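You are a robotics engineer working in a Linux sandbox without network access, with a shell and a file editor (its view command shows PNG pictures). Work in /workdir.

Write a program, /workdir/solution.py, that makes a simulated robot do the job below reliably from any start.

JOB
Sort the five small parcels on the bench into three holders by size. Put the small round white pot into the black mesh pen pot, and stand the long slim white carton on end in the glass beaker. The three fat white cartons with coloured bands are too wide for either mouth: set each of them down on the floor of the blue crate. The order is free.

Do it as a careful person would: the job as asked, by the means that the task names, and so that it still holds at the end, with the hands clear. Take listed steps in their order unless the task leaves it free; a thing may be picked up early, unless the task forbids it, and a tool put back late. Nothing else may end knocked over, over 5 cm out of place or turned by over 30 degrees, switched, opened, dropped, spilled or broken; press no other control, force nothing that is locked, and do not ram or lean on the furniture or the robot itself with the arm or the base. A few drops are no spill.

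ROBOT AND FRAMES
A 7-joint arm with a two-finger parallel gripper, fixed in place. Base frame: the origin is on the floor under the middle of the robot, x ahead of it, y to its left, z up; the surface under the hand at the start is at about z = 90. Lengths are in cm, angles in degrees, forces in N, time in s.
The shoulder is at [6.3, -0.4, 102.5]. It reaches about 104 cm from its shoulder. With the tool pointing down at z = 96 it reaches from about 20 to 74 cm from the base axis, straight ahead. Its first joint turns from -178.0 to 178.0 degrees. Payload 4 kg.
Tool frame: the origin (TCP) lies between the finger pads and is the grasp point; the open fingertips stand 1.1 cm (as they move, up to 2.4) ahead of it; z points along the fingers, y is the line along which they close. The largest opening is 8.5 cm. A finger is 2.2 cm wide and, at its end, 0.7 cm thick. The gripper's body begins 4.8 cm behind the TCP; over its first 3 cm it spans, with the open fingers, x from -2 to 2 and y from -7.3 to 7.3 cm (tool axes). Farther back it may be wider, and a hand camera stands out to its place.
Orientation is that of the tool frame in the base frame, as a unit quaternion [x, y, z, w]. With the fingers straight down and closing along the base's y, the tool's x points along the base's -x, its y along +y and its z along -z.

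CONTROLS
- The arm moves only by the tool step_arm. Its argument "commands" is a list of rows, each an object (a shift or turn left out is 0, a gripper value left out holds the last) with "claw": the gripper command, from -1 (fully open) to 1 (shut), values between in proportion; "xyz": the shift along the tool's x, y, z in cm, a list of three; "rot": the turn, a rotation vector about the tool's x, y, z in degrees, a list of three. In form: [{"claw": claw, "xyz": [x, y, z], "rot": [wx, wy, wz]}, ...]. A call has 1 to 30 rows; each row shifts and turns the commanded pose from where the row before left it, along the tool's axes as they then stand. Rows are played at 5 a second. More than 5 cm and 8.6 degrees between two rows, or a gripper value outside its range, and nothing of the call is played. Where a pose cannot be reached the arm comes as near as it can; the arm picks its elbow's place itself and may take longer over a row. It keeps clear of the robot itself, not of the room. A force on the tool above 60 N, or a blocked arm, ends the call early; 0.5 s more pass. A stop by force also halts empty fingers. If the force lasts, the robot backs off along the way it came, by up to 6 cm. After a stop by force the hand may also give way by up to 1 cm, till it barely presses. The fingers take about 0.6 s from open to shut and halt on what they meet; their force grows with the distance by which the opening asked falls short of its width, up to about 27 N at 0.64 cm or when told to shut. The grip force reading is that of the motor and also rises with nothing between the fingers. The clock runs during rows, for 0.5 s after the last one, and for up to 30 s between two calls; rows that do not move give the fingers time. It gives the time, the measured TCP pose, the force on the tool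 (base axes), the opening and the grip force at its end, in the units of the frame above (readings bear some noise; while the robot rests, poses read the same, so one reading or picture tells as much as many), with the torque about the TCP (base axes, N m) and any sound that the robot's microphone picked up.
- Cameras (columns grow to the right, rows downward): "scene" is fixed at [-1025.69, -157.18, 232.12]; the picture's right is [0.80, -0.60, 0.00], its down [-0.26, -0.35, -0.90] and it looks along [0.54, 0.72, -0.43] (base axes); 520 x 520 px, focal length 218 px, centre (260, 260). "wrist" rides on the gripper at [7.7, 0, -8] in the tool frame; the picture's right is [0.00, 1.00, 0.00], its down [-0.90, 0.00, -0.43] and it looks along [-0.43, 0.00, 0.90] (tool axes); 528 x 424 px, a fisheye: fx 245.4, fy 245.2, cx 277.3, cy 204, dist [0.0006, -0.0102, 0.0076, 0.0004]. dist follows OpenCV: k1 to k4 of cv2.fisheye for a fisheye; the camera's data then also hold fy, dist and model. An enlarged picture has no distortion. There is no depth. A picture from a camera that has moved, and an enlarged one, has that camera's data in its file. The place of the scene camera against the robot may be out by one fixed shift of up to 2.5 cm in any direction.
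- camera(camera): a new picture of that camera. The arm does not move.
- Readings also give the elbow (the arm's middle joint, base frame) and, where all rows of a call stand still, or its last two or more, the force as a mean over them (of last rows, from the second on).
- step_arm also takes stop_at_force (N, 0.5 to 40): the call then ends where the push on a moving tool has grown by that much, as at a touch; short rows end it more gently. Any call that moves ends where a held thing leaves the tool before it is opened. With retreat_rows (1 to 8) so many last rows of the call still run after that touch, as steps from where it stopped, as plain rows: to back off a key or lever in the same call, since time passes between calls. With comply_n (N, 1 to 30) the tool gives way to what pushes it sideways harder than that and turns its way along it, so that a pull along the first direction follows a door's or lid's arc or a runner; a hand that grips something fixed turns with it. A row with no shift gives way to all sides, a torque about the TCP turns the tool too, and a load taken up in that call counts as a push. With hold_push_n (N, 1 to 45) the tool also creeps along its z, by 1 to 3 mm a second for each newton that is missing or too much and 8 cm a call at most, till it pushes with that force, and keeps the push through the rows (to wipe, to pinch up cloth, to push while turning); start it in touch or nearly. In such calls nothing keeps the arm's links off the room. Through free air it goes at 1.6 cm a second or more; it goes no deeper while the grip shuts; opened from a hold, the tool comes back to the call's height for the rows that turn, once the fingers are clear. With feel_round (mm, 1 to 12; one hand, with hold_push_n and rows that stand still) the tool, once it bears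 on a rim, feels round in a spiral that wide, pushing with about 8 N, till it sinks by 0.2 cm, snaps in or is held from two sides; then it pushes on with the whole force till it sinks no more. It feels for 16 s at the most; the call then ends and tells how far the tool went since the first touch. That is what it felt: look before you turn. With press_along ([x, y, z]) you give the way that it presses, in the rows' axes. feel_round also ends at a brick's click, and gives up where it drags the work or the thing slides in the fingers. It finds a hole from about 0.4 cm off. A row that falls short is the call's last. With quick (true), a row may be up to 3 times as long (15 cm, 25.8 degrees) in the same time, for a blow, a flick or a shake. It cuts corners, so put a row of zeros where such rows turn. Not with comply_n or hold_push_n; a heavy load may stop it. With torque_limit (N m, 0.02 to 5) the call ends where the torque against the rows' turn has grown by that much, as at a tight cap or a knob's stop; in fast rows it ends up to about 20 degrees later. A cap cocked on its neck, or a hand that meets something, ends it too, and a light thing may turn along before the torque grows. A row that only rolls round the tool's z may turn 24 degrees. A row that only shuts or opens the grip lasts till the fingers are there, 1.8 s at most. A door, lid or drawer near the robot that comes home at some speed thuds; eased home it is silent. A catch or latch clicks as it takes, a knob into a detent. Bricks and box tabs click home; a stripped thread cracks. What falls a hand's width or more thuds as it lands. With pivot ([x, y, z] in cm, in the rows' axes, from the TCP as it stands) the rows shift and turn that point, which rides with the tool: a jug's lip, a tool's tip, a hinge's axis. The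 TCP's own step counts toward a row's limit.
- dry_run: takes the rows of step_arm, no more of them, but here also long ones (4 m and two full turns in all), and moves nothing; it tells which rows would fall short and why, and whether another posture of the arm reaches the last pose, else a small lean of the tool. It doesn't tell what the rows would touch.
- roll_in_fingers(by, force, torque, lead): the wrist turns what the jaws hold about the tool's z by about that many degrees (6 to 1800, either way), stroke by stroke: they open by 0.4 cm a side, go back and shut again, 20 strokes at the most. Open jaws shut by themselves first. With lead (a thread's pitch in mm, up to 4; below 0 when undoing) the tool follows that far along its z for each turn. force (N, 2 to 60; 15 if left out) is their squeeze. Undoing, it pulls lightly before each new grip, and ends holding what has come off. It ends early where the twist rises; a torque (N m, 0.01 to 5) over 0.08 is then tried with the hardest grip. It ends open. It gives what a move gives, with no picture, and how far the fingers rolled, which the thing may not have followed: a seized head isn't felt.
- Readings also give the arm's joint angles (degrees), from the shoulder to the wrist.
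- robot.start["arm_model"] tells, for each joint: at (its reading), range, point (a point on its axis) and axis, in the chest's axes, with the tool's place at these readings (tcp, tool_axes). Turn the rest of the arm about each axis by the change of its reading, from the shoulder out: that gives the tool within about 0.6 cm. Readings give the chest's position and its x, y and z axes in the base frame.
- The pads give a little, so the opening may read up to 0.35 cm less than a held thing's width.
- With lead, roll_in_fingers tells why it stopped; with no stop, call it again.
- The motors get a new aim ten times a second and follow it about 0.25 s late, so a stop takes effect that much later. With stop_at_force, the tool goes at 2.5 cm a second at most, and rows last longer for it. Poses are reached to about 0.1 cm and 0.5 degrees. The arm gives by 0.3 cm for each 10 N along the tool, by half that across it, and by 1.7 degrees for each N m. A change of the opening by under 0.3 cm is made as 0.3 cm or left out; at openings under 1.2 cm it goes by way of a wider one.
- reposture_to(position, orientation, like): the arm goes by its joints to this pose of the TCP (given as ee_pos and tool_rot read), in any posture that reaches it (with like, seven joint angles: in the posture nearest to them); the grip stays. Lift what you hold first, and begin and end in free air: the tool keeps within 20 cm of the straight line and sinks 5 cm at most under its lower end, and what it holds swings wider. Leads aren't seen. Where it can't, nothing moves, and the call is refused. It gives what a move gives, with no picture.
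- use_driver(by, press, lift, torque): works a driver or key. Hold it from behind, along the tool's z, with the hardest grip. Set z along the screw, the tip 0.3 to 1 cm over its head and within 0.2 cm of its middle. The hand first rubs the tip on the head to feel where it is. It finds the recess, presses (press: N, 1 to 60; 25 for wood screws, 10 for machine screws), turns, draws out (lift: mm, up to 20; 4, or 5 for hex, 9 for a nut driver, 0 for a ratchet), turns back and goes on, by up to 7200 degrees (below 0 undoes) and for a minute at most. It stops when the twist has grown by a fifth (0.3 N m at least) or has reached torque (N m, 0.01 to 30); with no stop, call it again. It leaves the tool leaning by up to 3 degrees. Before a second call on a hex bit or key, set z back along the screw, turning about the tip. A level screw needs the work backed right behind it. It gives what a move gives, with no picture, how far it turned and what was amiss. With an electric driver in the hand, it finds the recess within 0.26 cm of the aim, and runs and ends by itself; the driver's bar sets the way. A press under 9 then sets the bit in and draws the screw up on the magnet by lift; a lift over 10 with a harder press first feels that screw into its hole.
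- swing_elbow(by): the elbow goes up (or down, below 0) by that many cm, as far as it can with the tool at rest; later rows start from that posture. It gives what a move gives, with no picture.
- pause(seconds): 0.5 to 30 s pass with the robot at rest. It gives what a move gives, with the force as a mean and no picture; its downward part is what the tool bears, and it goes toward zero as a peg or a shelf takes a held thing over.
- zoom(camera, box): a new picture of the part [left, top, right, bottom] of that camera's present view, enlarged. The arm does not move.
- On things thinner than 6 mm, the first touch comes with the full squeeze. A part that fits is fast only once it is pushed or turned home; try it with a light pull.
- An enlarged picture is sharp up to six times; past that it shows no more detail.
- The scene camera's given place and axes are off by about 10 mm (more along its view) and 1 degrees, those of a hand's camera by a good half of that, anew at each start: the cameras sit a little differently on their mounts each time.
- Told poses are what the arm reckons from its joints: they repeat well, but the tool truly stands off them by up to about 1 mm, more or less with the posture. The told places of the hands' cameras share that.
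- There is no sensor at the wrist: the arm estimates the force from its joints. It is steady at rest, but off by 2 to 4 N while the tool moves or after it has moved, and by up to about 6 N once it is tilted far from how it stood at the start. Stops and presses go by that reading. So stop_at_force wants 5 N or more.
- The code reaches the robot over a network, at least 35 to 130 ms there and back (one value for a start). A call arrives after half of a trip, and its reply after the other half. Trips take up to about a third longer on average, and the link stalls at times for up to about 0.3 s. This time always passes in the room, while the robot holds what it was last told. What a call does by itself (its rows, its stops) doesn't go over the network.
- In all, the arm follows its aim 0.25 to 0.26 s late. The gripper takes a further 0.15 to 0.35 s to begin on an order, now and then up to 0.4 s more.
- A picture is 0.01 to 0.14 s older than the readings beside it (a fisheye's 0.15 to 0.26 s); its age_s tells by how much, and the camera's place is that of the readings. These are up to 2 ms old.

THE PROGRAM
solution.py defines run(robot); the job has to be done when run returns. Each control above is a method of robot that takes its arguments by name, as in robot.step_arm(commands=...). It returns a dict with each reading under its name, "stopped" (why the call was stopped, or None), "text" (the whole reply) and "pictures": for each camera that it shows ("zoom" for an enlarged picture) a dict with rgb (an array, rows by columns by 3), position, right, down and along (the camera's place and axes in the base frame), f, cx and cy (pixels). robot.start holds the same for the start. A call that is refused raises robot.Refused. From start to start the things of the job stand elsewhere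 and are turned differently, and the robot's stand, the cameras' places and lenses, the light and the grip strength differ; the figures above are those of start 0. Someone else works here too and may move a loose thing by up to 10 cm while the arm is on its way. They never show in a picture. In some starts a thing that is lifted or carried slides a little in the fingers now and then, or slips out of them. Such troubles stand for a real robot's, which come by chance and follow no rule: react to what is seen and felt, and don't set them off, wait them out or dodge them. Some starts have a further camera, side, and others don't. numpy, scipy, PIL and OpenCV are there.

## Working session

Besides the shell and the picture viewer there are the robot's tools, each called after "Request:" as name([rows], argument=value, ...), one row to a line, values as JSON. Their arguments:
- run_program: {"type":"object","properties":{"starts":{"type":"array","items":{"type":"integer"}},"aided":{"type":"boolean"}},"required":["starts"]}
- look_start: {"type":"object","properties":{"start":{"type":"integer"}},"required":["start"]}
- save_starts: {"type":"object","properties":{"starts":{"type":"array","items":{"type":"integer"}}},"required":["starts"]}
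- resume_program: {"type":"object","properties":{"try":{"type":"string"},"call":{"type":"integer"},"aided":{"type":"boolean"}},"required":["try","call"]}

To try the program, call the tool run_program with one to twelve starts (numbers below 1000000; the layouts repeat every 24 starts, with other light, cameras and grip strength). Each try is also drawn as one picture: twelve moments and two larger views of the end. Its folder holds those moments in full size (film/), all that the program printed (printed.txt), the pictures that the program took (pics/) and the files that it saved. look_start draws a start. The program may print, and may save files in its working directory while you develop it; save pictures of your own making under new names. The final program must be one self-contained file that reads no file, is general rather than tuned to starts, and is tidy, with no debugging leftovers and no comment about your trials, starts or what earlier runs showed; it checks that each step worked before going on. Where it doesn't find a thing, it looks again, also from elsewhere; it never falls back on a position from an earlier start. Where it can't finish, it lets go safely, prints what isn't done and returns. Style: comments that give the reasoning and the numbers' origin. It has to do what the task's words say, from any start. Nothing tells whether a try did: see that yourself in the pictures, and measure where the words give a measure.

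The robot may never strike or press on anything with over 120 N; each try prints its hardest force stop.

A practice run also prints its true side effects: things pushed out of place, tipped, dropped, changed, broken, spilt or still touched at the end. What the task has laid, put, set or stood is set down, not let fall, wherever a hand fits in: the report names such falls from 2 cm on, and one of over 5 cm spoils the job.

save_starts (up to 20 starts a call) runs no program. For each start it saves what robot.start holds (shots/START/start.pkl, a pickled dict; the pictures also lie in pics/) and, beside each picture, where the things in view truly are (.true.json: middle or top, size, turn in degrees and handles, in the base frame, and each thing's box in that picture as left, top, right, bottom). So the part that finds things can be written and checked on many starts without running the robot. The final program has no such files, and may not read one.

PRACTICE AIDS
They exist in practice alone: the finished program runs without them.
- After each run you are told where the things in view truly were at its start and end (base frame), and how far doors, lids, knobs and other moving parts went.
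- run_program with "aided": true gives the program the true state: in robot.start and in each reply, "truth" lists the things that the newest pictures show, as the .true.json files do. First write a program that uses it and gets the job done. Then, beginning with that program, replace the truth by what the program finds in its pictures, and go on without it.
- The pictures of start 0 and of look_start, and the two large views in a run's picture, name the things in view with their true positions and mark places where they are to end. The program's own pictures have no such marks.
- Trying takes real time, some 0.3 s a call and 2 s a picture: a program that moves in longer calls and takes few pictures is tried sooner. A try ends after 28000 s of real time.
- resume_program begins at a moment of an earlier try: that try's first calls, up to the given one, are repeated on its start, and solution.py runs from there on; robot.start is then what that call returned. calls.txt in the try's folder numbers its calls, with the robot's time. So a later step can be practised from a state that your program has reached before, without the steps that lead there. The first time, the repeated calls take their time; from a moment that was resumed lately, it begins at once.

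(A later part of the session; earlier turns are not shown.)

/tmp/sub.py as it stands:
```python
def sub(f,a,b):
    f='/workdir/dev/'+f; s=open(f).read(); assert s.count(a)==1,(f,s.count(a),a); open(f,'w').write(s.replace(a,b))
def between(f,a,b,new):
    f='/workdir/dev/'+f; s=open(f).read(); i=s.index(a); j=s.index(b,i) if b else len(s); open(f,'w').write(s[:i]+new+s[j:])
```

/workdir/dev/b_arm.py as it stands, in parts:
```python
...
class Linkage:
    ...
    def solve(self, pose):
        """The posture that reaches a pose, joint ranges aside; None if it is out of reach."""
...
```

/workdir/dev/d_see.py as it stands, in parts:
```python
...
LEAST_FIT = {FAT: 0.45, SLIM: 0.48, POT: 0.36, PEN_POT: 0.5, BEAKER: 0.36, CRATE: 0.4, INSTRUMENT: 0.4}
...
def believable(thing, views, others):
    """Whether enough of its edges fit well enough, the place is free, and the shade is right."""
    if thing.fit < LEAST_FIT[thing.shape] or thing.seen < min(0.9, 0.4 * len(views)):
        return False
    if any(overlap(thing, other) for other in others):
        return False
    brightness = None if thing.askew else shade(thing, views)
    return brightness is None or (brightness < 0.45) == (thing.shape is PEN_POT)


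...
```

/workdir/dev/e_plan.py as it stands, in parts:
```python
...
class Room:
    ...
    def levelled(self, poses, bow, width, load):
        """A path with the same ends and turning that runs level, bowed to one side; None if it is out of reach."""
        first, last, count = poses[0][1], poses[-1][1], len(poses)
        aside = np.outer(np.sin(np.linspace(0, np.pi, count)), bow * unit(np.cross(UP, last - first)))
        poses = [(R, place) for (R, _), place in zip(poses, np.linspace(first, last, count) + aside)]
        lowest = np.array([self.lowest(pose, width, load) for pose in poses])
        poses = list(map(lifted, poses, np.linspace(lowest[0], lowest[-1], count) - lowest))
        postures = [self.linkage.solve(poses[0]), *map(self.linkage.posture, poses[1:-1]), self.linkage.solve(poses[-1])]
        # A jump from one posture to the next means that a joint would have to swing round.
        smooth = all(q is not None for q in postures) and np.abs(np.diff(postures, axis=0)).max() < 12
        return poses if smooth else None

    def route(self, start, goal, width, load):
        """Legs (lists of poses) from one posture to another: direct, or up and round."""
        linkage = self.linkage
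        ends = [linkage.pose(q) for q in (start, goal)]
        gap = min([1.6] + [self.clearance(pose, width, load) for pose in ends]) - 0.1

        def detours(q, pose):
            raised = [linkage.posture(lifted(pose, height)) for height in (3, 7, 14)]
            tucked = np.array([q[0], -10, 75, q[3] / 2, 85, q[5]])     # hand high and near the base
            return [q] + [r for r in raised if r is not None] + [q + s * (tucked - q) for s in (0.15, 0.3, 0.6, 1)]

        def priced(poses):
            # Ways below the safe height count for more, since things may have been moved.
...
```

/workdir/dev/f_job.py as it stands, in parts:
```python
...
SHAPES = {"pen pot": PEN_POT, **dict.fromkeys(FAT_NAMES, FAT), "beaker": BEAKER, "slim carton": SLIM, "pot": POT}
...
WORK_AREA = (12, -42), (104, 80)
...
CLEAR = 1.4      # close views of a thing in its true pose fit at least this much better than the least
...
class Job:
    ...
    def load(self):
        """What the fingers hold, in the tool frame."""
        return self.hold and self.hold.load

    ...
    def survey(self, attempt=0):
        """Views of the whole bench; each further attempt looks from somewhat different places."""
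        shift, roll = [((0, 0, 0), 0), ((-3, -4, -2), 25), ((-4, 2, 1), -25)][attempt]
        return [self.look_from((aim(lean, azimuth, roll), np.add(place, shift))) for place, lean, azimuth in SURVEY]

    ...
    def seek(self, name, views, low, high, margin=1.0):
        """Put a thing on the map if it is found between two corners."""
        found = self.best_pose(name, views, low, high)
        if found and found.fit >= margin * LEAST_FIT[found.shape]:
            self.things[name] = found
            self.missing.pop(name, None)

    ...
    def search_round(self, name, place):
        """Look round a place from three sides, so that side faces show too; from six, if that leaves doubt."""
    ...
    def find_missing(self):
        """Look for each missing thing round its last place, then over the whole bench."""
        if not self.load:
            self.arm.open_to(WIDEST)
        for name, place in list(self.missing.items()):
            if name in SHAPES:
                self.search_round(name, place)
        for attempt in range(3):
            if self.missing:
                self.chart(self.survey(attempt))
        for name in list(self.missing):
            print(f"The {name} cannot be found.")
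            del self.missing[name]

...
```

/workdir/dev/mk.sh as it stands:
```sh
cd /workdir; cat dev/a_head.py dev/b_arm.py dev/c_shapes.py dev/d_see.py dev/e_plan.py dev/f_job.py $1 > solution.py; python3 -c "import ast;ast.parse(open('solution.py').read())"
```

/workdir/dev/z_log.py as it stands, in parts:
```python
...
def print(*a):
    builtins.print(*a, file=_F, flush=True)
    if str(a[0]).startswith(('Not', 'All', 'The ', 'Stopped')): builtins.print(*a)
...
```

View /tmp/o.png

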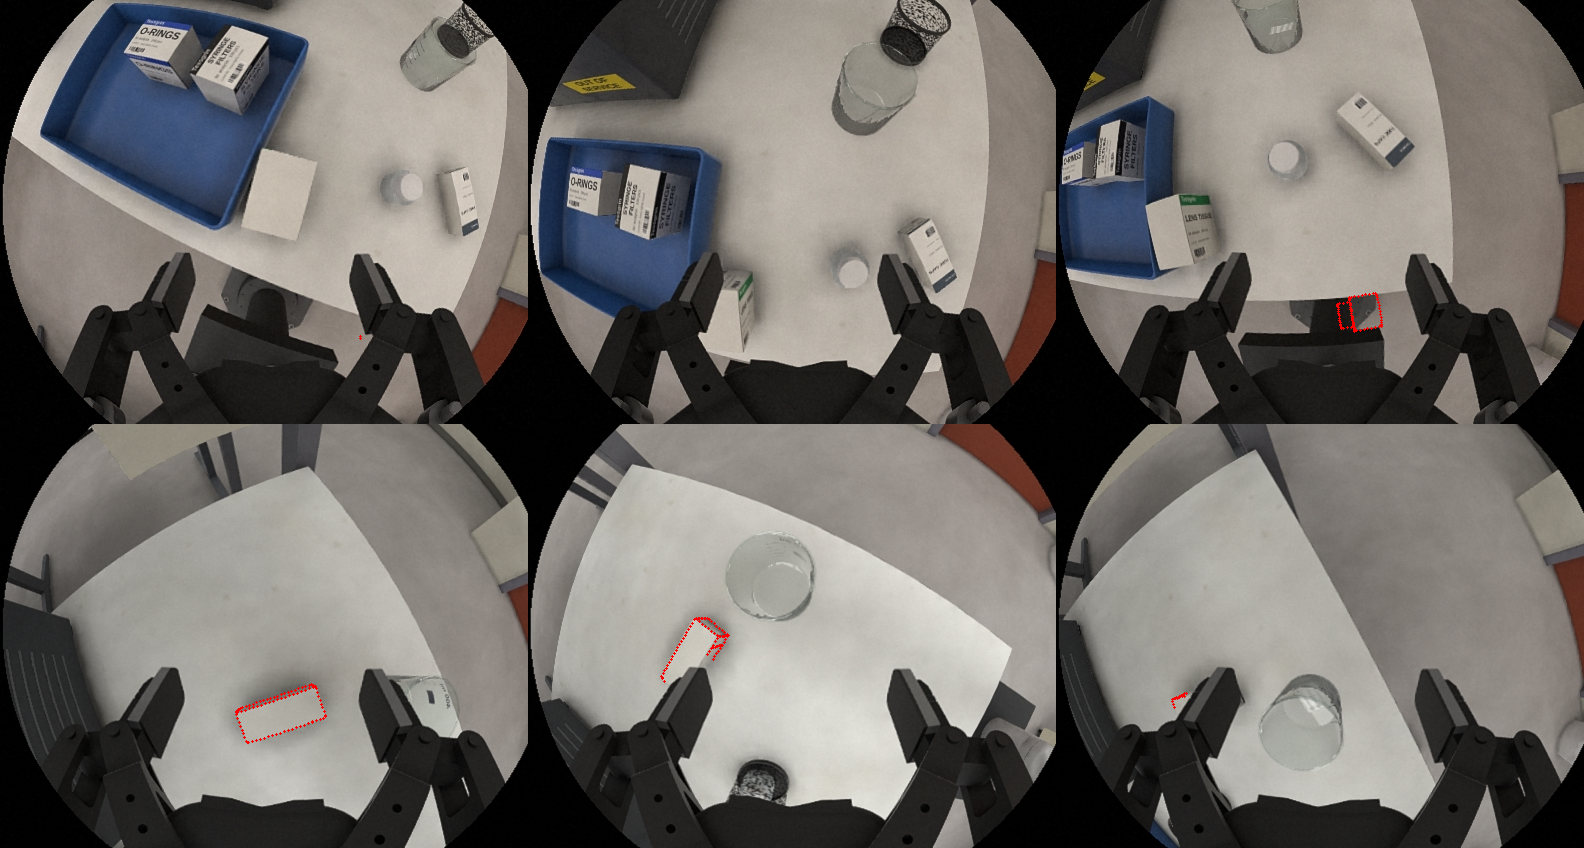

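```bash
cd /workdir && export OMP_NUM_THREADS=1 OPENBLAS_NUM_THREADS=1 && cat > /tmp/e4.py <<'E'
exec(open('/tmp/sub.py').read())
sub('d_see.py','''    if thing.fit < LEAST_FIT[thing.shape] or thing.seen < min(0.9, 0.4 * len(views)):
''','''    # Chance edges can fit very well in one view, but hardly in two.
    if thing.fit < LEAST_FIT[thing.shape] or thing.seen < min(1.2, 0.4 * len(views)):
''')
sub('f_job.py','''            if name in SHAPES:
                self.search_round(name, place)
        for attempt''','''            if name in SHAPES:
                self.search_round(name, place)
                # What fits poorly may be chance edges, while the thing itself has rolled farther.
                found = self.things.get(name)
                if found and (margin := found.fit / LEAST_FIT[found.shape]) < CLEAR:
                    self.seek(name, self.survey(), *WORK_AREA, margin + 0.15)
        for attempt''')
sub('e_plan.py','''        postures = [self.linkage.solve(poses[0]), *map(self.linkage.posture, poses[1:-1]), self.linkage.solve(poses[-1])]
''','''        linkage = self.linkage
        postures = [linkage.solve(poses[0]), *map(linkage.posture, poses[1:-1]), linkage.solve(poses[-1])]
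''')
E
python3 /tmp/e4.py; sh dev/mk.sh; python3 dev/lint.py; cat dev/t_first.py;  (python3 dev/t_first.py 0 > /tmp/s0 2>&1 & python3 dev/t_first.py 1 > /tmp/s1 2>&1; wait); cat /tmp/s0 /tmp/s1 | sed 's/np.float64//g; s/array//g' | cut -c1-150 | tail -50
```

```text
unused local edges eye
unread attrs set()
1858 lines; >120: 0
exec(open('/workdir/dev/t_job.py').read())
TN = {'lens tissue box': FAT, 'sealing ring box': FAT, 'syringe filter box': FAT, 'tube cap box': SLIM, 'weighing pot': POT, 'pen pot': PEN_POT, 'beaker': BEAKER}
for d in sorted(glob.glob('/workdir/runs/01[35-9]_start*'))[int(sys.argv[1])::2]:
    r=d.split('/')[-1]; j,L=job_at(r,8); j.landmarks=[]; V=[View(l['pic'],l['pose'],l['width'],L[0]['lens']) for l in L[:8]]
    for v in V: v.free; v.remount(j.lens)
    j.things={k:t for k,t in j.things.items() if k in('crate','instrument')}; out=''
    for n in SHAPES:
        j.seek(n,V,*WORK_AREA); t=j.things.get(n)
        e=t and min(np.linalg.norm(t.place-v['centre']) for k,v in L[7]['truth'].items() if TN.get(k) is t.shape)
        if not t or e>.4 or t.fit<1.25*LEAST_FIT[t.shape]: out+=f' {n} {t and (round(e,2),round(t.fit,2))}'
    print(r[4:],out,end=';',flush=True)
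start12 ;start19 ;start4 ;start6 ;start10 ;start13 ;start8 ;start16 ;start18 ;start34 ;start36 ;start39 ;start45 ;start47 ;start48 ;start50 ;start52 ;
```

```bash
cat /tmp/s0; echo; cat /tmp/s1; cd /workdir; grep -c "_Spy" solution.py
```

```text
start12 ;start19 ;start4 ;start6 ;start10 ;start13 ;start8 ;start16 ;start18 ;start34 ;start36 ;start39 ;start45 ;start47 ;start48 ;start50 ;start52 ;start54 ;start56 ;start58 ;start76 ;
start15 ;start21 ;start5 ;start7  beaker (np.float64(0.43), np.float64(0.6));start11 ;start14 ;start9  third fat carton (np.float64(0.11), np.float64(0.55)) slim carton (np.float64(0.06), np.float64(0.56));start17 ;start20 ;start37 ;start38 ;start43 ;start46 ;start61 ;start49 ;start51 ;start53 ;start55 ;start57 ;start75 ;start79 ;0
```

Request:
run_program(starts=[100,101,102,103,104,105,106,107,108,109,110,111])

```text
start 100: the program ran to its end; ended at 296 s after 179 calls; force stops 0; side effects: none; picture: runs/021_start100/film.png
truly, at the start (base frame, cm): weighing pot middle [65.0, -8.2, 92.6], turned -178.0 degrees; pen pot middle [85.1, 5.2, 94.9], turned 53.0 degrees; tube cap box middle [25.0, -23.8, 92.0], turned -16.0 degrees; beaker middle [81.7, -7.6, 95.5], turned -106.0 degrees; lab stand middle [-1029.6, 10.2, 115.0], turned 126.0 degrees; sealing ring box middle [54.1, 9.4, 94.2], turned 122.0 degrees; incoming sample crate top [38.0, 38.7, 90.5], turned 0.0 degrees; lens tissue box middle [24.0, 8.7, 94.2], turned 118.0 degrees; syringe filter box middle [43.0, -6.8, 94.2], turned 51.0 degrees
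truly, at the end (base frame, cm): weighing pot middle [85.6, 5.1, 93.0], turned -163.0 degrees; pen pot middle [85.1, 5.1, 94.9], turned 53.0 degrees; tube cap box middle [81.3, -7.5, 95.4], turned 79.0 degrees; beaker middle [81.7, -7.6, 95.5], turned -106.0 degrees; lab stand middle [-1029.6, 10.2, 115.0], turned 126.0 degrees; sealing ring box middle [32.8, 38.7, 94.7], turned -90.0 degrees; incoming sample crate top [38.0, 38.7, 90.5], turned 0.0 degrees; lens tissue box middle [32.8, 49.7, 94.7], turned -91.0 degrees; syringe filter box middle [44.2, 27.8, 94.7], turned -1.0 degrees
All five parcels are sorted.

start 101: the program ran to its end; ended at 311 s after 191 calls; force stops 0; side effects: none; picture: runs/021_start101/film.png
truly, at the start (base frame, cm): weighing pot middle [54.9, 5.8, 92.6], turned 46.0 degrees; pen pot middle [85.7, 2.4, 94.9], turned -157.0 degrees; tube cap box middle [55.4, -8.0, 92.0], turned -65.0 degrees; beaker middle [70.9, 3.3, 95.5], turned -37.0 degrees; sealing ring box middle [47.7, 26.3, 94.2], turned -124.0 degrees; incoming sample crate top [43.0, 51.7, 90.5], turned 0.0 degrees; lens tissue box middle [32.6, 19.2, 94.2], turned -152.0 degrees; syringe filter box middle [34.4, -1.7, 94.2], turned 47.0 degrees; incoming sample crate middle [43.0, 51.7, 93.5], turned -90.0 degrees
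truly, at the end (base frame, cm): weighing pot middle [86.2, 2.5, 93.0], turned 46.0 degrees; pen pot middle [85.7, 2.4, 94.9], turned -157.0 degrees; tube cap box middle [70.2, 3.3, 95.4], turned 86.0 degrees; beaker middle [70.9, 3.3, 95.5], turned -37.0 degrees; sealing ring box middle [37.2, 51.8, 94.7], turned -90.0 degrees; incoming sample crate top [43.0, 51.7, 90.5], turned 0.0 degrees; lens tissue box middle [37.2, 40.8, 94.7], turned -90.0 degrees; syringe filter box middle [49.0, 40.8, 94.7], turned 0.0 degrees
Trying again: the third fat carton is not where it was.
All five parcels are sorted.

start 102: the program ran to its end; ended at 447 s after 285 calls; force stops 0; side effects: none; picture: runs/021_start102/film.png
truly, at the start (base frame, cm): weighing pot middle [49.1, 38.8, 92.6], turned 3.0 degrees; pen pot middle [59.1, 21.7, 94.9], turned -127.0 degrees; tube cap box middle [36.0, -3.8, 92.0], turned 62.0 degrees; beaker middle [69.2, -5.6, 95.5], turned 12.0 degrees; sealing ring box middle [61.1, 38.0, 94.2], turned -57.0 degrees; incoming sample crate top [48.0, 62.6, 90.5], turned 0.0 degrees; lens tissue box middle [32.2, 22.7, 94.2], turned -89.0 degrees; syringe filter box middle [43.8, 22.7, 94.2], turned -87.0 degrees
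truly, at the end (base frame, cm): weighing pot middle [59.3, 22.6, 93.0], turned -89.0 degrees; pen pot middle [58.9, 22.1, 94.9], turned -126.0 degrees; tube cap box middle [70.1, -5.5, 95.4], turned 91.0 degrees; beaker middle [69.3, -5.5, 95.5], turned 12.0 degrees; sealing ring box middle [53.8, 51.6, 94.7], turned 89.0 degrees; incoming sample crate top [48.0, 62.6, 90.5], turned 0.0 degrees; lens tissue box middle [42.2, 62.5, 94.7], turned -90.0 degrees; syringe filter box middle [42.2, 51.8, 94.7], turned -90.0 degrees
Trying again: the second fat carton slipped out.
Trying again: the third fat carton is not where it was.
Trying again: the pot slipped out.
All five parcels are sorted.

start 103: the program ran to its end; ended at 373 s after 239 calls; force stops 0; side effects: none; picture: runs/021_start103/film.png
truly, at the start (base frame, cm): weighing pot middle [44.5, -3.3, 92.6], turned 43.0 degrees; pen pot middle [68.3, 9.5, 94.9], turned -49.0 degrees; tube cap box middle [63.8, -8.9, 92.0], turned -33.0 degrees; beaker middle [87.1, -17.6, 95.5], turned -23.0 degrees; sealing ring box middle [41.6, 7.4, 94.2], turned -97.0 degrees; incoming sample crate top [43.8, 35.0, 90.5], turned 0.0 degrees; lens tissue box middle [29.6, 9.8, 94.2], turned 124.0 degrees; syringe filter box middle [28.7, -10.6, 94.2], turned 124.0 degrees; incoming sample crate middle [43.8, 35.0, 93.5], turned -90.0 degrees; spare detector middle [76.9, 40.0, 105.0], turned -90.0 degrees
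truly, at the end (base frame, cm): weighing pot middle [68.9, 9.7, 93.0], turned 55.0 degrees; pen pot middle [68.3, 9.5, 94.9], turned -49.0 degrees; tube cap box middle [88.2, -17.8, 95.4], turned 80.0 degrees; beaker middle [87.1, -17.7, 95.5], turned -23.0 degrees; sealing ring box middle [37.9, 24.2, 94.7], turned -180.0 degrees; incoming sample crate top [43.8, 35.0, 90.5], turned 0.0 degrees; lens tissue box middle [38.1, 46.1, 94.7], turned -91.0 degrees; syringe filter box middle [38.2, 34.9, 94.7], turned -90.0 degrees
Trying again: the second fat carton slipped out.
Trying again: the third fat carton slipped out.
All five parcels are sorted.

start 104: the program ran to its end; ended at 295 s after 175 calls; force stops 0; side effects: none; picture: runs/021_start104/film.png
truly, at the start (base frame, cm): weighing pot middle [51.0, -7.6, 92.6], turned -165.0 degrees; pen pot middle [90.7, -16.5, 94.9], turned -145.0 degrees; tube cap box middle [45.8, -20.7, 92.0], turned -135.0 degrees; beaker middle [64.3, -10.3, 95.5], turned 105.0 degrees; sealing ring box middle [51.8, 9.4, 94.2], turned -52.0 degrees; incoming sample crate top [43.0, 34.2, 90.5], turned 0.0 degrees; lens tissue box middle [28.4, 9.0, 94.2], turned -22.0 degrees; syringe filter box middle [35.1, -17.2, 94.2], turned 106.0 degrees
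truly, at the end (base frame, cm): weighing pot middle [91.5, -16.7, 93.0], turned -72.0 degrees; pen pot middle [90.7, -16.6, 94.9], turned -145.0 degrees; tube cap box middle [64.4, -10.2, 95.4], turned -1.0 degrees; beaker middle [64.3, -10.3, 95.5], turned 105.0 degrees; sealing ring box middle [48.7, 23.4, 94.7], turned 0.0 degrees; incoming sample crate top [43.0, 34.2, 90.5], turned 0.0 degrees; lens tissue box middle [37.3, 45.2, 94.7], turned 89.0 degrees; syringe filter box middle [37.0, 23.4, 94.7], turned 180.0 degrees
All five parcels are sorted.

start 105: the program ran to its end; ended at 796 s after 466 calls; force stops 0; side effects: none; picture: runs/021_start105/film.png
truly, at the start (base frame, cm): weighing pot middle [58.4, 8.2, 92.6], turned -117.0 degrees; pen pot middle [60.4, -5.6, 94.9], turned 124.0 degrees; tube cap box middle [48.2, -12.6, 92.0], turned 178.0 degrees; beaker middle [89.0, 7.0, 95.5], turned 82.0 degrees; sealing ring box middle [59.1, 20.2, 94.2], turned 105.0 degrees; incoming sample crate top [46.0, 45.0, 90.5], turned 0.0 degrees; lens tissue box middle [29.2, 17.7, 94.2], turned 137.0 degrees; syringe filter box middle [46.6, 12.6, 94.2], turned -98.0 degrees
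truly, at the end (base frame, cm): weighing pot middle [60.8, -6.0, 93.0], turned 162.0 degrees; pen pot middle [60.6, -5.8, 94.9], turned 124.0 degrees; tube cap box middle [89.7, 6.7, 95.4], turned -90.0 degrees; beaker middle [89.0, 7.0, 95.5], turned 82.0 degrees; sealing ring box middle [51.7, 34.3, 94.7], turned 0.0 degrees; incoming sample crate top [46.0, 45.0, 90.5], turned 0.0 degrees; lens tissue box middle [40.4, 45.1, 94.7], turned -90.0 degrees; syringe filter box middle [40.3, 34.1, 94.7], turned -90.0 degrees
Trying again: the pot slipped out.
The slim carton cannot be found.
Trying again: the pot slipped out.
Trying again: the pot slipped out.
Trying again: the pot slipped out.
Not done: slim carton

start 106: the program ran to its end; ended at 285 s after 176 calls; force stops 0; side effects: none; picture: runs/021_start106/film.png
truly, at the start (base frame, cm): weighing pot middle [61.0, -8.9, 92.6], turned -63.0 degrees; pen pot middle [82.7, 16.3, 94.9], turned 88.0 degrees; tube cap box middle [61.2, -18.8, 92.0], turned 22.0 degrees; beaker middle [76.9, -17.8, 95.5], turned -53.0 degrees; sealing ring box middle [49.5, 11.0, 94.2], turned 103.0 degrees; incoming sample crate top [43.0, 36.4, 90.5], turned 0.0 degrees; lens tissue box middle [39.1, 11.7, 94.2], turned -13.0 degrees; syringe filter box middle [42.3, -2.4, 94.2], turned 2.0 degrees; incoming sample crate middle [43.0, 36.4, 93.5], turned -90.0 degrees
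truly, at the end (base frame, cm): weighing pot middle [82.8, 16.3, 93.0], turned -35.0 degrees; pen pot middle [82.7, 16.3, 94.9], turned 88.0 degrees; tube cap box middle [77.0, -18.1, 95.4], turned -97.0 degrees; beaker middle [76.9, -17.8, 95.5], turned -53.0 degrees; sealing ring box middle [37.8, 47.2, 94.7], turned 90.0 degrees; incoming sample crate top [43.0, 36.4, 90.5], turned 0.0 degrees; lens tissue box middle [49.4, 25.9, 94.7], turned 0.0 degrees; syringe filter box middle [37.5, 25.6, 94.7], turned 0.0 degrees
All five parcels are sorted.

start 107: the program ran to its end; ended at 392 s after 244 calls; force stops 0; side effects: none; picture: runs/021_start107/film.png
truly, at the start (base frame, cm): weighing pot middle [51.6, 9.5, 92.6], turned 1.0 degrees; pen pot middle [90.2, -3.2, 94.9], turned 56.0 degrees; tube cap box middle [57.3, -9.7, 92.0], turned 130.0 degrees; beaker middle [76.2, 3.1, 95.5], turned -166.0 degrees; sealing ring box middle [62.0, 10.7, 94.2], turned -90.0 degrees; incoming sample crate top [53.0, 38.7, 90.5], turned 0.0 degrees; lens tissue box middle [43.0, 14.3, 94.2], turned -86.0 degrees; syringe filter box middle [41.5, -8.6, 94.2], turned -35.0 degrees; incoming sample crate middle [53.0, 38.7, 93.5], turned -90.0 degrees
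truly, at the end (base frame, cm): weighing pot middle [90.2, -3.1, 93.0], turned -97.0 degrees; pen pot middle [90.3, -3.2, 94.9], turned 56.0 degrees; tube cap box middle [77.1, 3.1, 95.4], turned -77.0 degrees; beaker middle [76.2, 3.1, 95.5], turned -166.0 degrees; sealing ring box middle [58.8, 28.8, 94.7], turned 179.0 degrees; incoming sample crate top [53.0, 38.8, 90.5], turned 0.0 degrees; lens tissue box middle [47.2, 29.0, 94.7], turned 179.0 degrees; syringe filter box middle [58.6, 38.8, 94.7], turned 46.0 degrees
Trying again: the third fat carton is not where it was.
Trying again: the third fat carton slipped out.
Trying again: the third fat carton slipped out.
All five parcels are sorted.

start 108: the program ran to its end; ended at 337 s after 213 calls; force stops 0; side effects: none; picture: runs/021_start108/film.png
truly, at the start (base frame, cm): weighing pot middle [76.4, -0.3, 92.6], turned -17.0 degrees; pen pot middle [88.0, 1.6, 94.9], turned -154.0 degrees; tube cap box middle [68.9, 4.7, 92.0], turned -179.0 degrees; beaker middle [74.4, -11.7, 95.5], turned 42.0 degrees; sealing ring box middle [58.8, 20.6, 94.2], turned -28.0 degrees; incoming sample crate top [52.0, 45.0, 90.5], turned 0.0 degrees; lens tissue box middle [34.3, 18.3, 94.2], turned 9.0 degrees; syringe filter box middle [35.7, -3.8, 94.2], turned -28.0 degrees
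truly, at the end (base frame, cm): weighing pot middle [88.5, 1.4, 93.0], turned -17.0 degrees; pen pot middle [88.0, 1.6, 94.9], turned -154.0 degrees; tube cap box middle [75.1, -12.0, 95.4], turned -91.0 degrees; beaker middle [74.4, -11.7, 95.5], turned 42.0 degrees; sealing ring box middle [46.6, 34.1, 94.7], turned 0.0 degrees; incoming sample crate top [52.0, 45.0, 90.5], turned 0.0 degrees; lens tissue box middle [46.4, 44.8, 94.7], turned 90.0 degrees; syringe filter box middle [57.9, 34.0, 94.7], turned -1.0 degrees
Trying again: the first fat carton is not where it was.
All five parcels are sorted.

start 109: the program ran to its end; ended at 294 s after 175 calls; force stops 0; side effects: none; picture: runs/021_start109/film.png
truly, at the start (base frame, cm): weighing pot middle [70.4, 8.1, 92.6], turned 41.0 degrees; pen pot middle [85.9, -2.0, 94.9], turned 85.0 degrees; tube cap box middle [55.3, 5.5, 92.0], turned 180.0 degrees; beaker middle [60.6, -6.3, 95.5], turned -16.0 degrees; sealing ring box middle [53.6, 16.9, 94.2], turned 178.0 degrees; incoming sample crate top [48.0, 44.5, 90.5], turned 0.0 degrees; lens tissue box middle [39.0, 11.5, 94.2], turned -49.0 degrees; syringe filter box middle [45.1, -8.0, 94.2], turned -100.0 degrees
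truly, at the end (base frame, cm): weighing pot middle [86.1, -2.1, 93.0], turned 45.0 degrees; pen pot middle [85.8, -2.1, 94.9], turned 85.0 degrees; tube cap box middle [60.5, -6.4, 95.4], turned -11.0 degrees; beaker middle [60.6, -6.3, 95.5], turned -16.0 degrees; sealing ring box middle [53.9, 33.7, 94.7], turned -180.0 degrees; lens tissue box middle [42.3, 44.6, 94.7], turned 90.0 degrees; syringe filter box middle [42.2, 34.0, 94.7], turned -2.0 degrees
truly, parts that move: third bench unit top drawer slides from 0 (shut) to 380 (open) mm: 0 at the start, 0 to 0 on the way, 0 at the end
All five parcels are sorted.

start 110: the program ran to its end; ended at 368 s after 243 calls; force stops 0; side effects: none; picture: runs/021_start110/film.png
truly, at the start (base frame, cm): weighing pot middle [65.9, 4.8, 92.6], turned -86.0 degrees; pen pot middle [84.1, 7.3, 94.9], turned -2.0 degrees; tube cap box middle [58.3, -0.2, 92.0], turned 17.0 degrees; beaker middle [85.7, -13.6, 95.5], turned -103.0 degrees; sealing ring box middle [49.4, 24.3, 94.2], turned 159.0 degrees; incoming sample crate top [48.0, 48.7, 90.5], turned 0.0 degrees; lens tissue box middle [37.9, 21.2, 94.2], turned 161.0 degrees; syringe filter box middle [34.3, -14.3, 94.2], turned -63.0 degrees; incoming sample crate middle [48.0, 48.7, 93.5], turned -90.0 degrees
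truly, at the end (base frame, cm): weighing pot middle [84.4, 7.4, 93.0], turned -71.0 degrees; pen pot middle [84.1, 7.3, 94.9], turned -2.0 degrees; tube cap box middle [86.4, -13.6, 95.4], turned 82.0 degrees; beaker middle [85.7, -13.6, 95.5], turned -103.0 degrees; sealing ring box middle [42.0, 48.6, 94.7], turned -90.0 degrees; incoming sample crate top [48.0, 48.7, 90.5], turned 0.0 degrees; lens tissue box middle [53.7, 37.5, 94.7], turned 179.0 degrees; syringe filter box middle [42.0, 37.5, 94.7], turned 90.0 degrees
Trying again: the pot is not where it was.
Trying again: the pot slipped out.
Trying again: the pot slipped out.
All five parcels are sorted.

start 111: the program ran to its end; ended at 503 s after 300 calls; force stops 0; side effects: none; picture: runs/021_start111/film.png
truly, at the start (base frame, cm): weighing pot middle [57.3, -7.3, 92.6], turned 88.0 degrees; pen pot middle [65.6, 23.6, 94.9], turned -166.0 degrees; tube cap box middle [43.4, -0.6, 92.0], turned -92.0 degrees; beaker middle [46.7, -9.8, 95.5], turned 168.0 degrees; sealing ring box middle [53.9, 20.1, 94.2], turned -39.0 degrees; incoming sample crate top [42.7, 50.0, 90.5], turned 0.0 degrees; lens tissue box middle [39.6, 23.2, 94.2], turned -141.0 degrees; syringe filter box middle [47.1, 7.8, 94.2], turned -10.0 degrees; incoming sample crate middle [42.7, 50.0, 93.5], turned -90.0 degrees
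truly, at the end (base frame, cm): weighing pot middle [64.8, 24.5, 93.0], turned 121.0 degrees; pen pot middle [65.5, 23.7, 94.9], turned -166.0 degrees; tube cap box middle [46.5, -9.7, 95.4], turned 150.0 degrees; beaker middle [46.7, -9.8, 95.5], turned 168.0 degrees; sealing ring box middle [36.8, 38.8, 94.7], turned 91.0 degrees; incoming sample crate top [42.7, 50.0, 90.5], turned 0.0 degrees; lens tissue box middle [36.8, 49.5, 94.7], turned -89.0 degrees; syringe filter box middle [48.4, 50.0, 94.7], turned 0.0 degrees
Trying again: the third fat carton slipped out.
Trying again: the third fat carton slipped out.
Trying again: the first fat carton slipped out.
Trying again: the slim carton is not where it was.
All five parcels are sorted.
```

```bash
cd /workdir/runs/021_start105 && ls | head; ls pics | wc -l; ls pics | head -4; ls film; head -3 calls.txt | cut -c1-250; python3 - <<'E'
import glob,json
for i,f in enumerate(sorted(glob.glob('pics/*wrist.json'))):
    d=json.load(open(f)); 
    if i==0: print(d)
    print(f[5:8],[round(x) for x in d['position']],end='; ')
E
```

```text
calls.txt
film
film.png
pics
printed.txt
solution.py
262
000_scene.json
000_scene.png
000_wrist.json
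000_wrist.png
00_0s.png
01_23s.png
02_81s.png
03_107s.png
04_136s.png
05_172s.png
06_244s.png
07_309s.png
08_401s.png
09_509s.png
10_697s.png
11_796s.png
1 1.1 s pause
2 1.2 s camera
3 5.3 s reposture_to
{'position': [24.88, 18.58, 134.94], 'right': [0.0032, 1.0, 0.0001], 'down': [0.9036, -0.0029, 0.4284], 'along': [0.4284, -0.0013, -0.9036], 'f': 245.4, 'cx': 277.3, 'cy': 204.0, 'fy': 245.2, 'dist': [0.0006, -0.0102, 0.0076, 0.0004], 'model': 'fisheye', 'age_s': 0.246}
000 [25, 19, 135]; 002 [25, 19, 135]; 007 [38, 14, 130]; 011 [37, 0, 137]; 015 [31, 28, 139]; 018 [50, 12, 138]; 022 [72, 0, 136]; 025 [57, -15, 131]; 029 [35, -12, 128]; 035 [57, 27, 112]; 038 [57, 28, 109]; 044 [57, 28, 105]; 048 [57, 28, 117]; 052 [60, 34, 117]; 059 [59, 34, 112]; 065 [35, 12, 112]; 068 [35, 12, 109]; 074 [35, 12, 105]; 078 [35, 12, 117]; 082 [40, 53, 117]; 089 [40, 53, 112]; 094 [48, 20, 112]; 098 [48, 20, 109]; 103 [48, 20, 105]; 107 [48, 20, 117]; 111 [48, 34, 117]; 114 [40, 42, 117]; 121 [40, 42, 112]; 127 [66, 10, 112]; 130 [66, 10, 107]; 136 [66, 10, 104]; 143 [62, 18, 122]; 146 [48, 7, 122]; 149 [65, 0, 122]; 154 [60, -5, 116]; 157 [54, -2, 122]; 160 [69, 10, 122]; 164 [51, 17, 122]; 167 [37, 0, 137]; 170 [31, 28, 139]; 174 [51, 13, 138]; 177 [72, 0, 136]; 180 [57, -15, 131]; 183 [35, -12, 128]; 188 [47, -29, 105]; 191 [48, -29, 98]; 197 [47, -29, 93]; 200 [47, -29, 106]; 203 [81, 7, 124]; 207 [87, 7, 123]; 217 [77, 6, 116]; 221 [88, 17, 122]; 224 [78, 6, 122]; 227 [89, -2, 122]; 232 [77, 6, 116]; 235 [84, -3, 122]; 238 [88, 7, 122]; 241 [83, 16, 122]; 245 [37, 0, 137]; 248 [31, 28, 139]; 251 [50, 12, 138]; 254 [72, 0, 136]; 257 [57, -15, 131]; 261 [35, -12, 128]; 265 [33, -7, 135]; 268 [30, 22, 136]; 271 [47, 5, 135]; 274 [68, -7, 133]; 277 [53, -22, 129]; 281 [30, -19, 126]; 284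 [32, 5, 138]; 288 [24, 32, 139]; 291 [45, 18, 138]; 294 [68, 5, 137]; 297 [54, -10, 132]; 300 [31, -7, 129]; 305 [74, 8, 112]; 308 [74, 8, 106]; 313 [74, 8, 102]; 316 [74, 8, 114]; 323 [59, 22, 122]; 326 [45, 10, 122]; 329 [63, 4, 122]; 333 [63, 7, 112]; 336 [64, 7, 106]; 342 [64, 7, 102]; 345 [64, 7, 114]; 348 [64, 12, 115]; 354 [64, 12, 113]; 359 [64, 12, 112]; 362 [64, 12, 106]; 367 [64, 12, 102]; 370 [64, 12, 114]; 373 [64, 12, 115]; 380 [64, 12, 112]; 385 [56, 10, 116]; 388 [56, 10, 109]; 393 [56, 11, 105]; 399 [59, 23, 122]; 403 [45, 10, 122]; 406 [63, 4, 122]; 410 [60, -6, 116]; 413 [53, 2, 122]; 416 [66, 15, 122]; 419 [48, 20, 122]; 422 [37, 0, 137]; 426 [31, 28, 139]; 429 [50, 12, 138]; 432 [72, 0, 136]; 435 [57, -15, 132]; 438 [35, -12, 128]; 442 [46, 8, 115]; 446 [45, 7, 108]; 451 [46, 7, 103]; 458 [54, 9, 122]; 461 [37, 0, 122]; 464 [53, -9, 122]; 469 [57, -3, 113]; 472 [57, -4, 107]; 477 [57, -4, 104]; 480 [57, -4, 117]; 483 [61, -7, 117]; 486 [68, -7, 117]; 494 [60, -6, 116]; 499 [37, 0, 137]; 502 [31, 28, 139]; 505 [50, 12, 138]; 508 [72, 0, 136]; 511 [57, -15, 131]; 514 [35, -12, 128]; 
```

View /workdir/runs/021_start105/film.png

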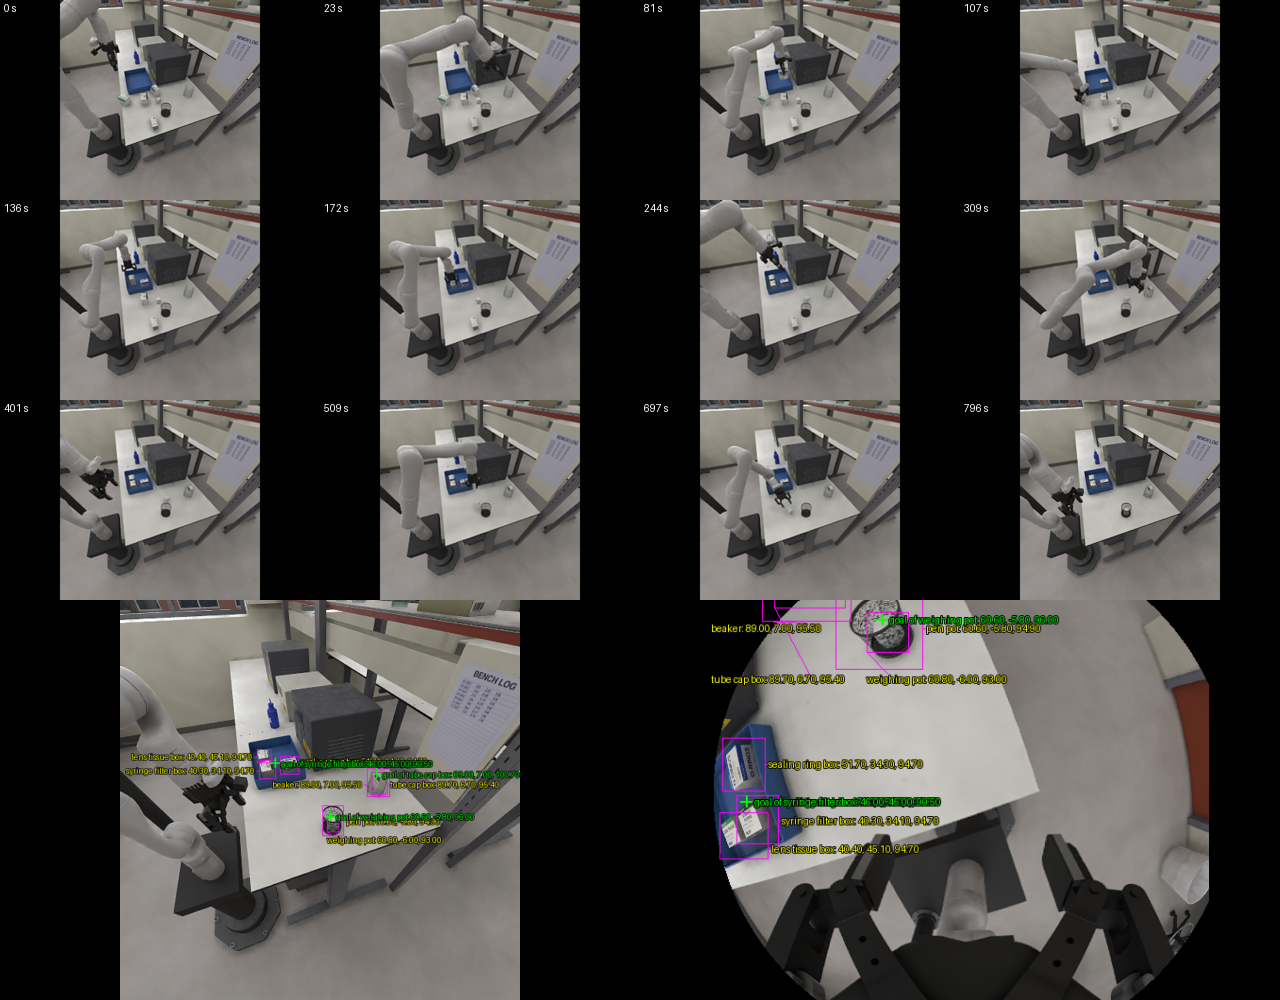

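```bash
cd /workdir/runs/021_start105 && python3 - <<'E'
import cv2,numpy as np
ims=[cv2.putText(cv2.imread(f'pics/{i:03d}_wrist.png')[:330,70:480].copy(),str(i),(5,20),0,.7,(0,0,255),2) for i in (207,217,224,238,136,143,313,316,342,367,380,393)]
cv2.imwrite('/tmp/o.png',np.vstack([np.hstack(ims[i:i+4]) for i in (0,4,8)]))
E
```

```text
(no output)
```

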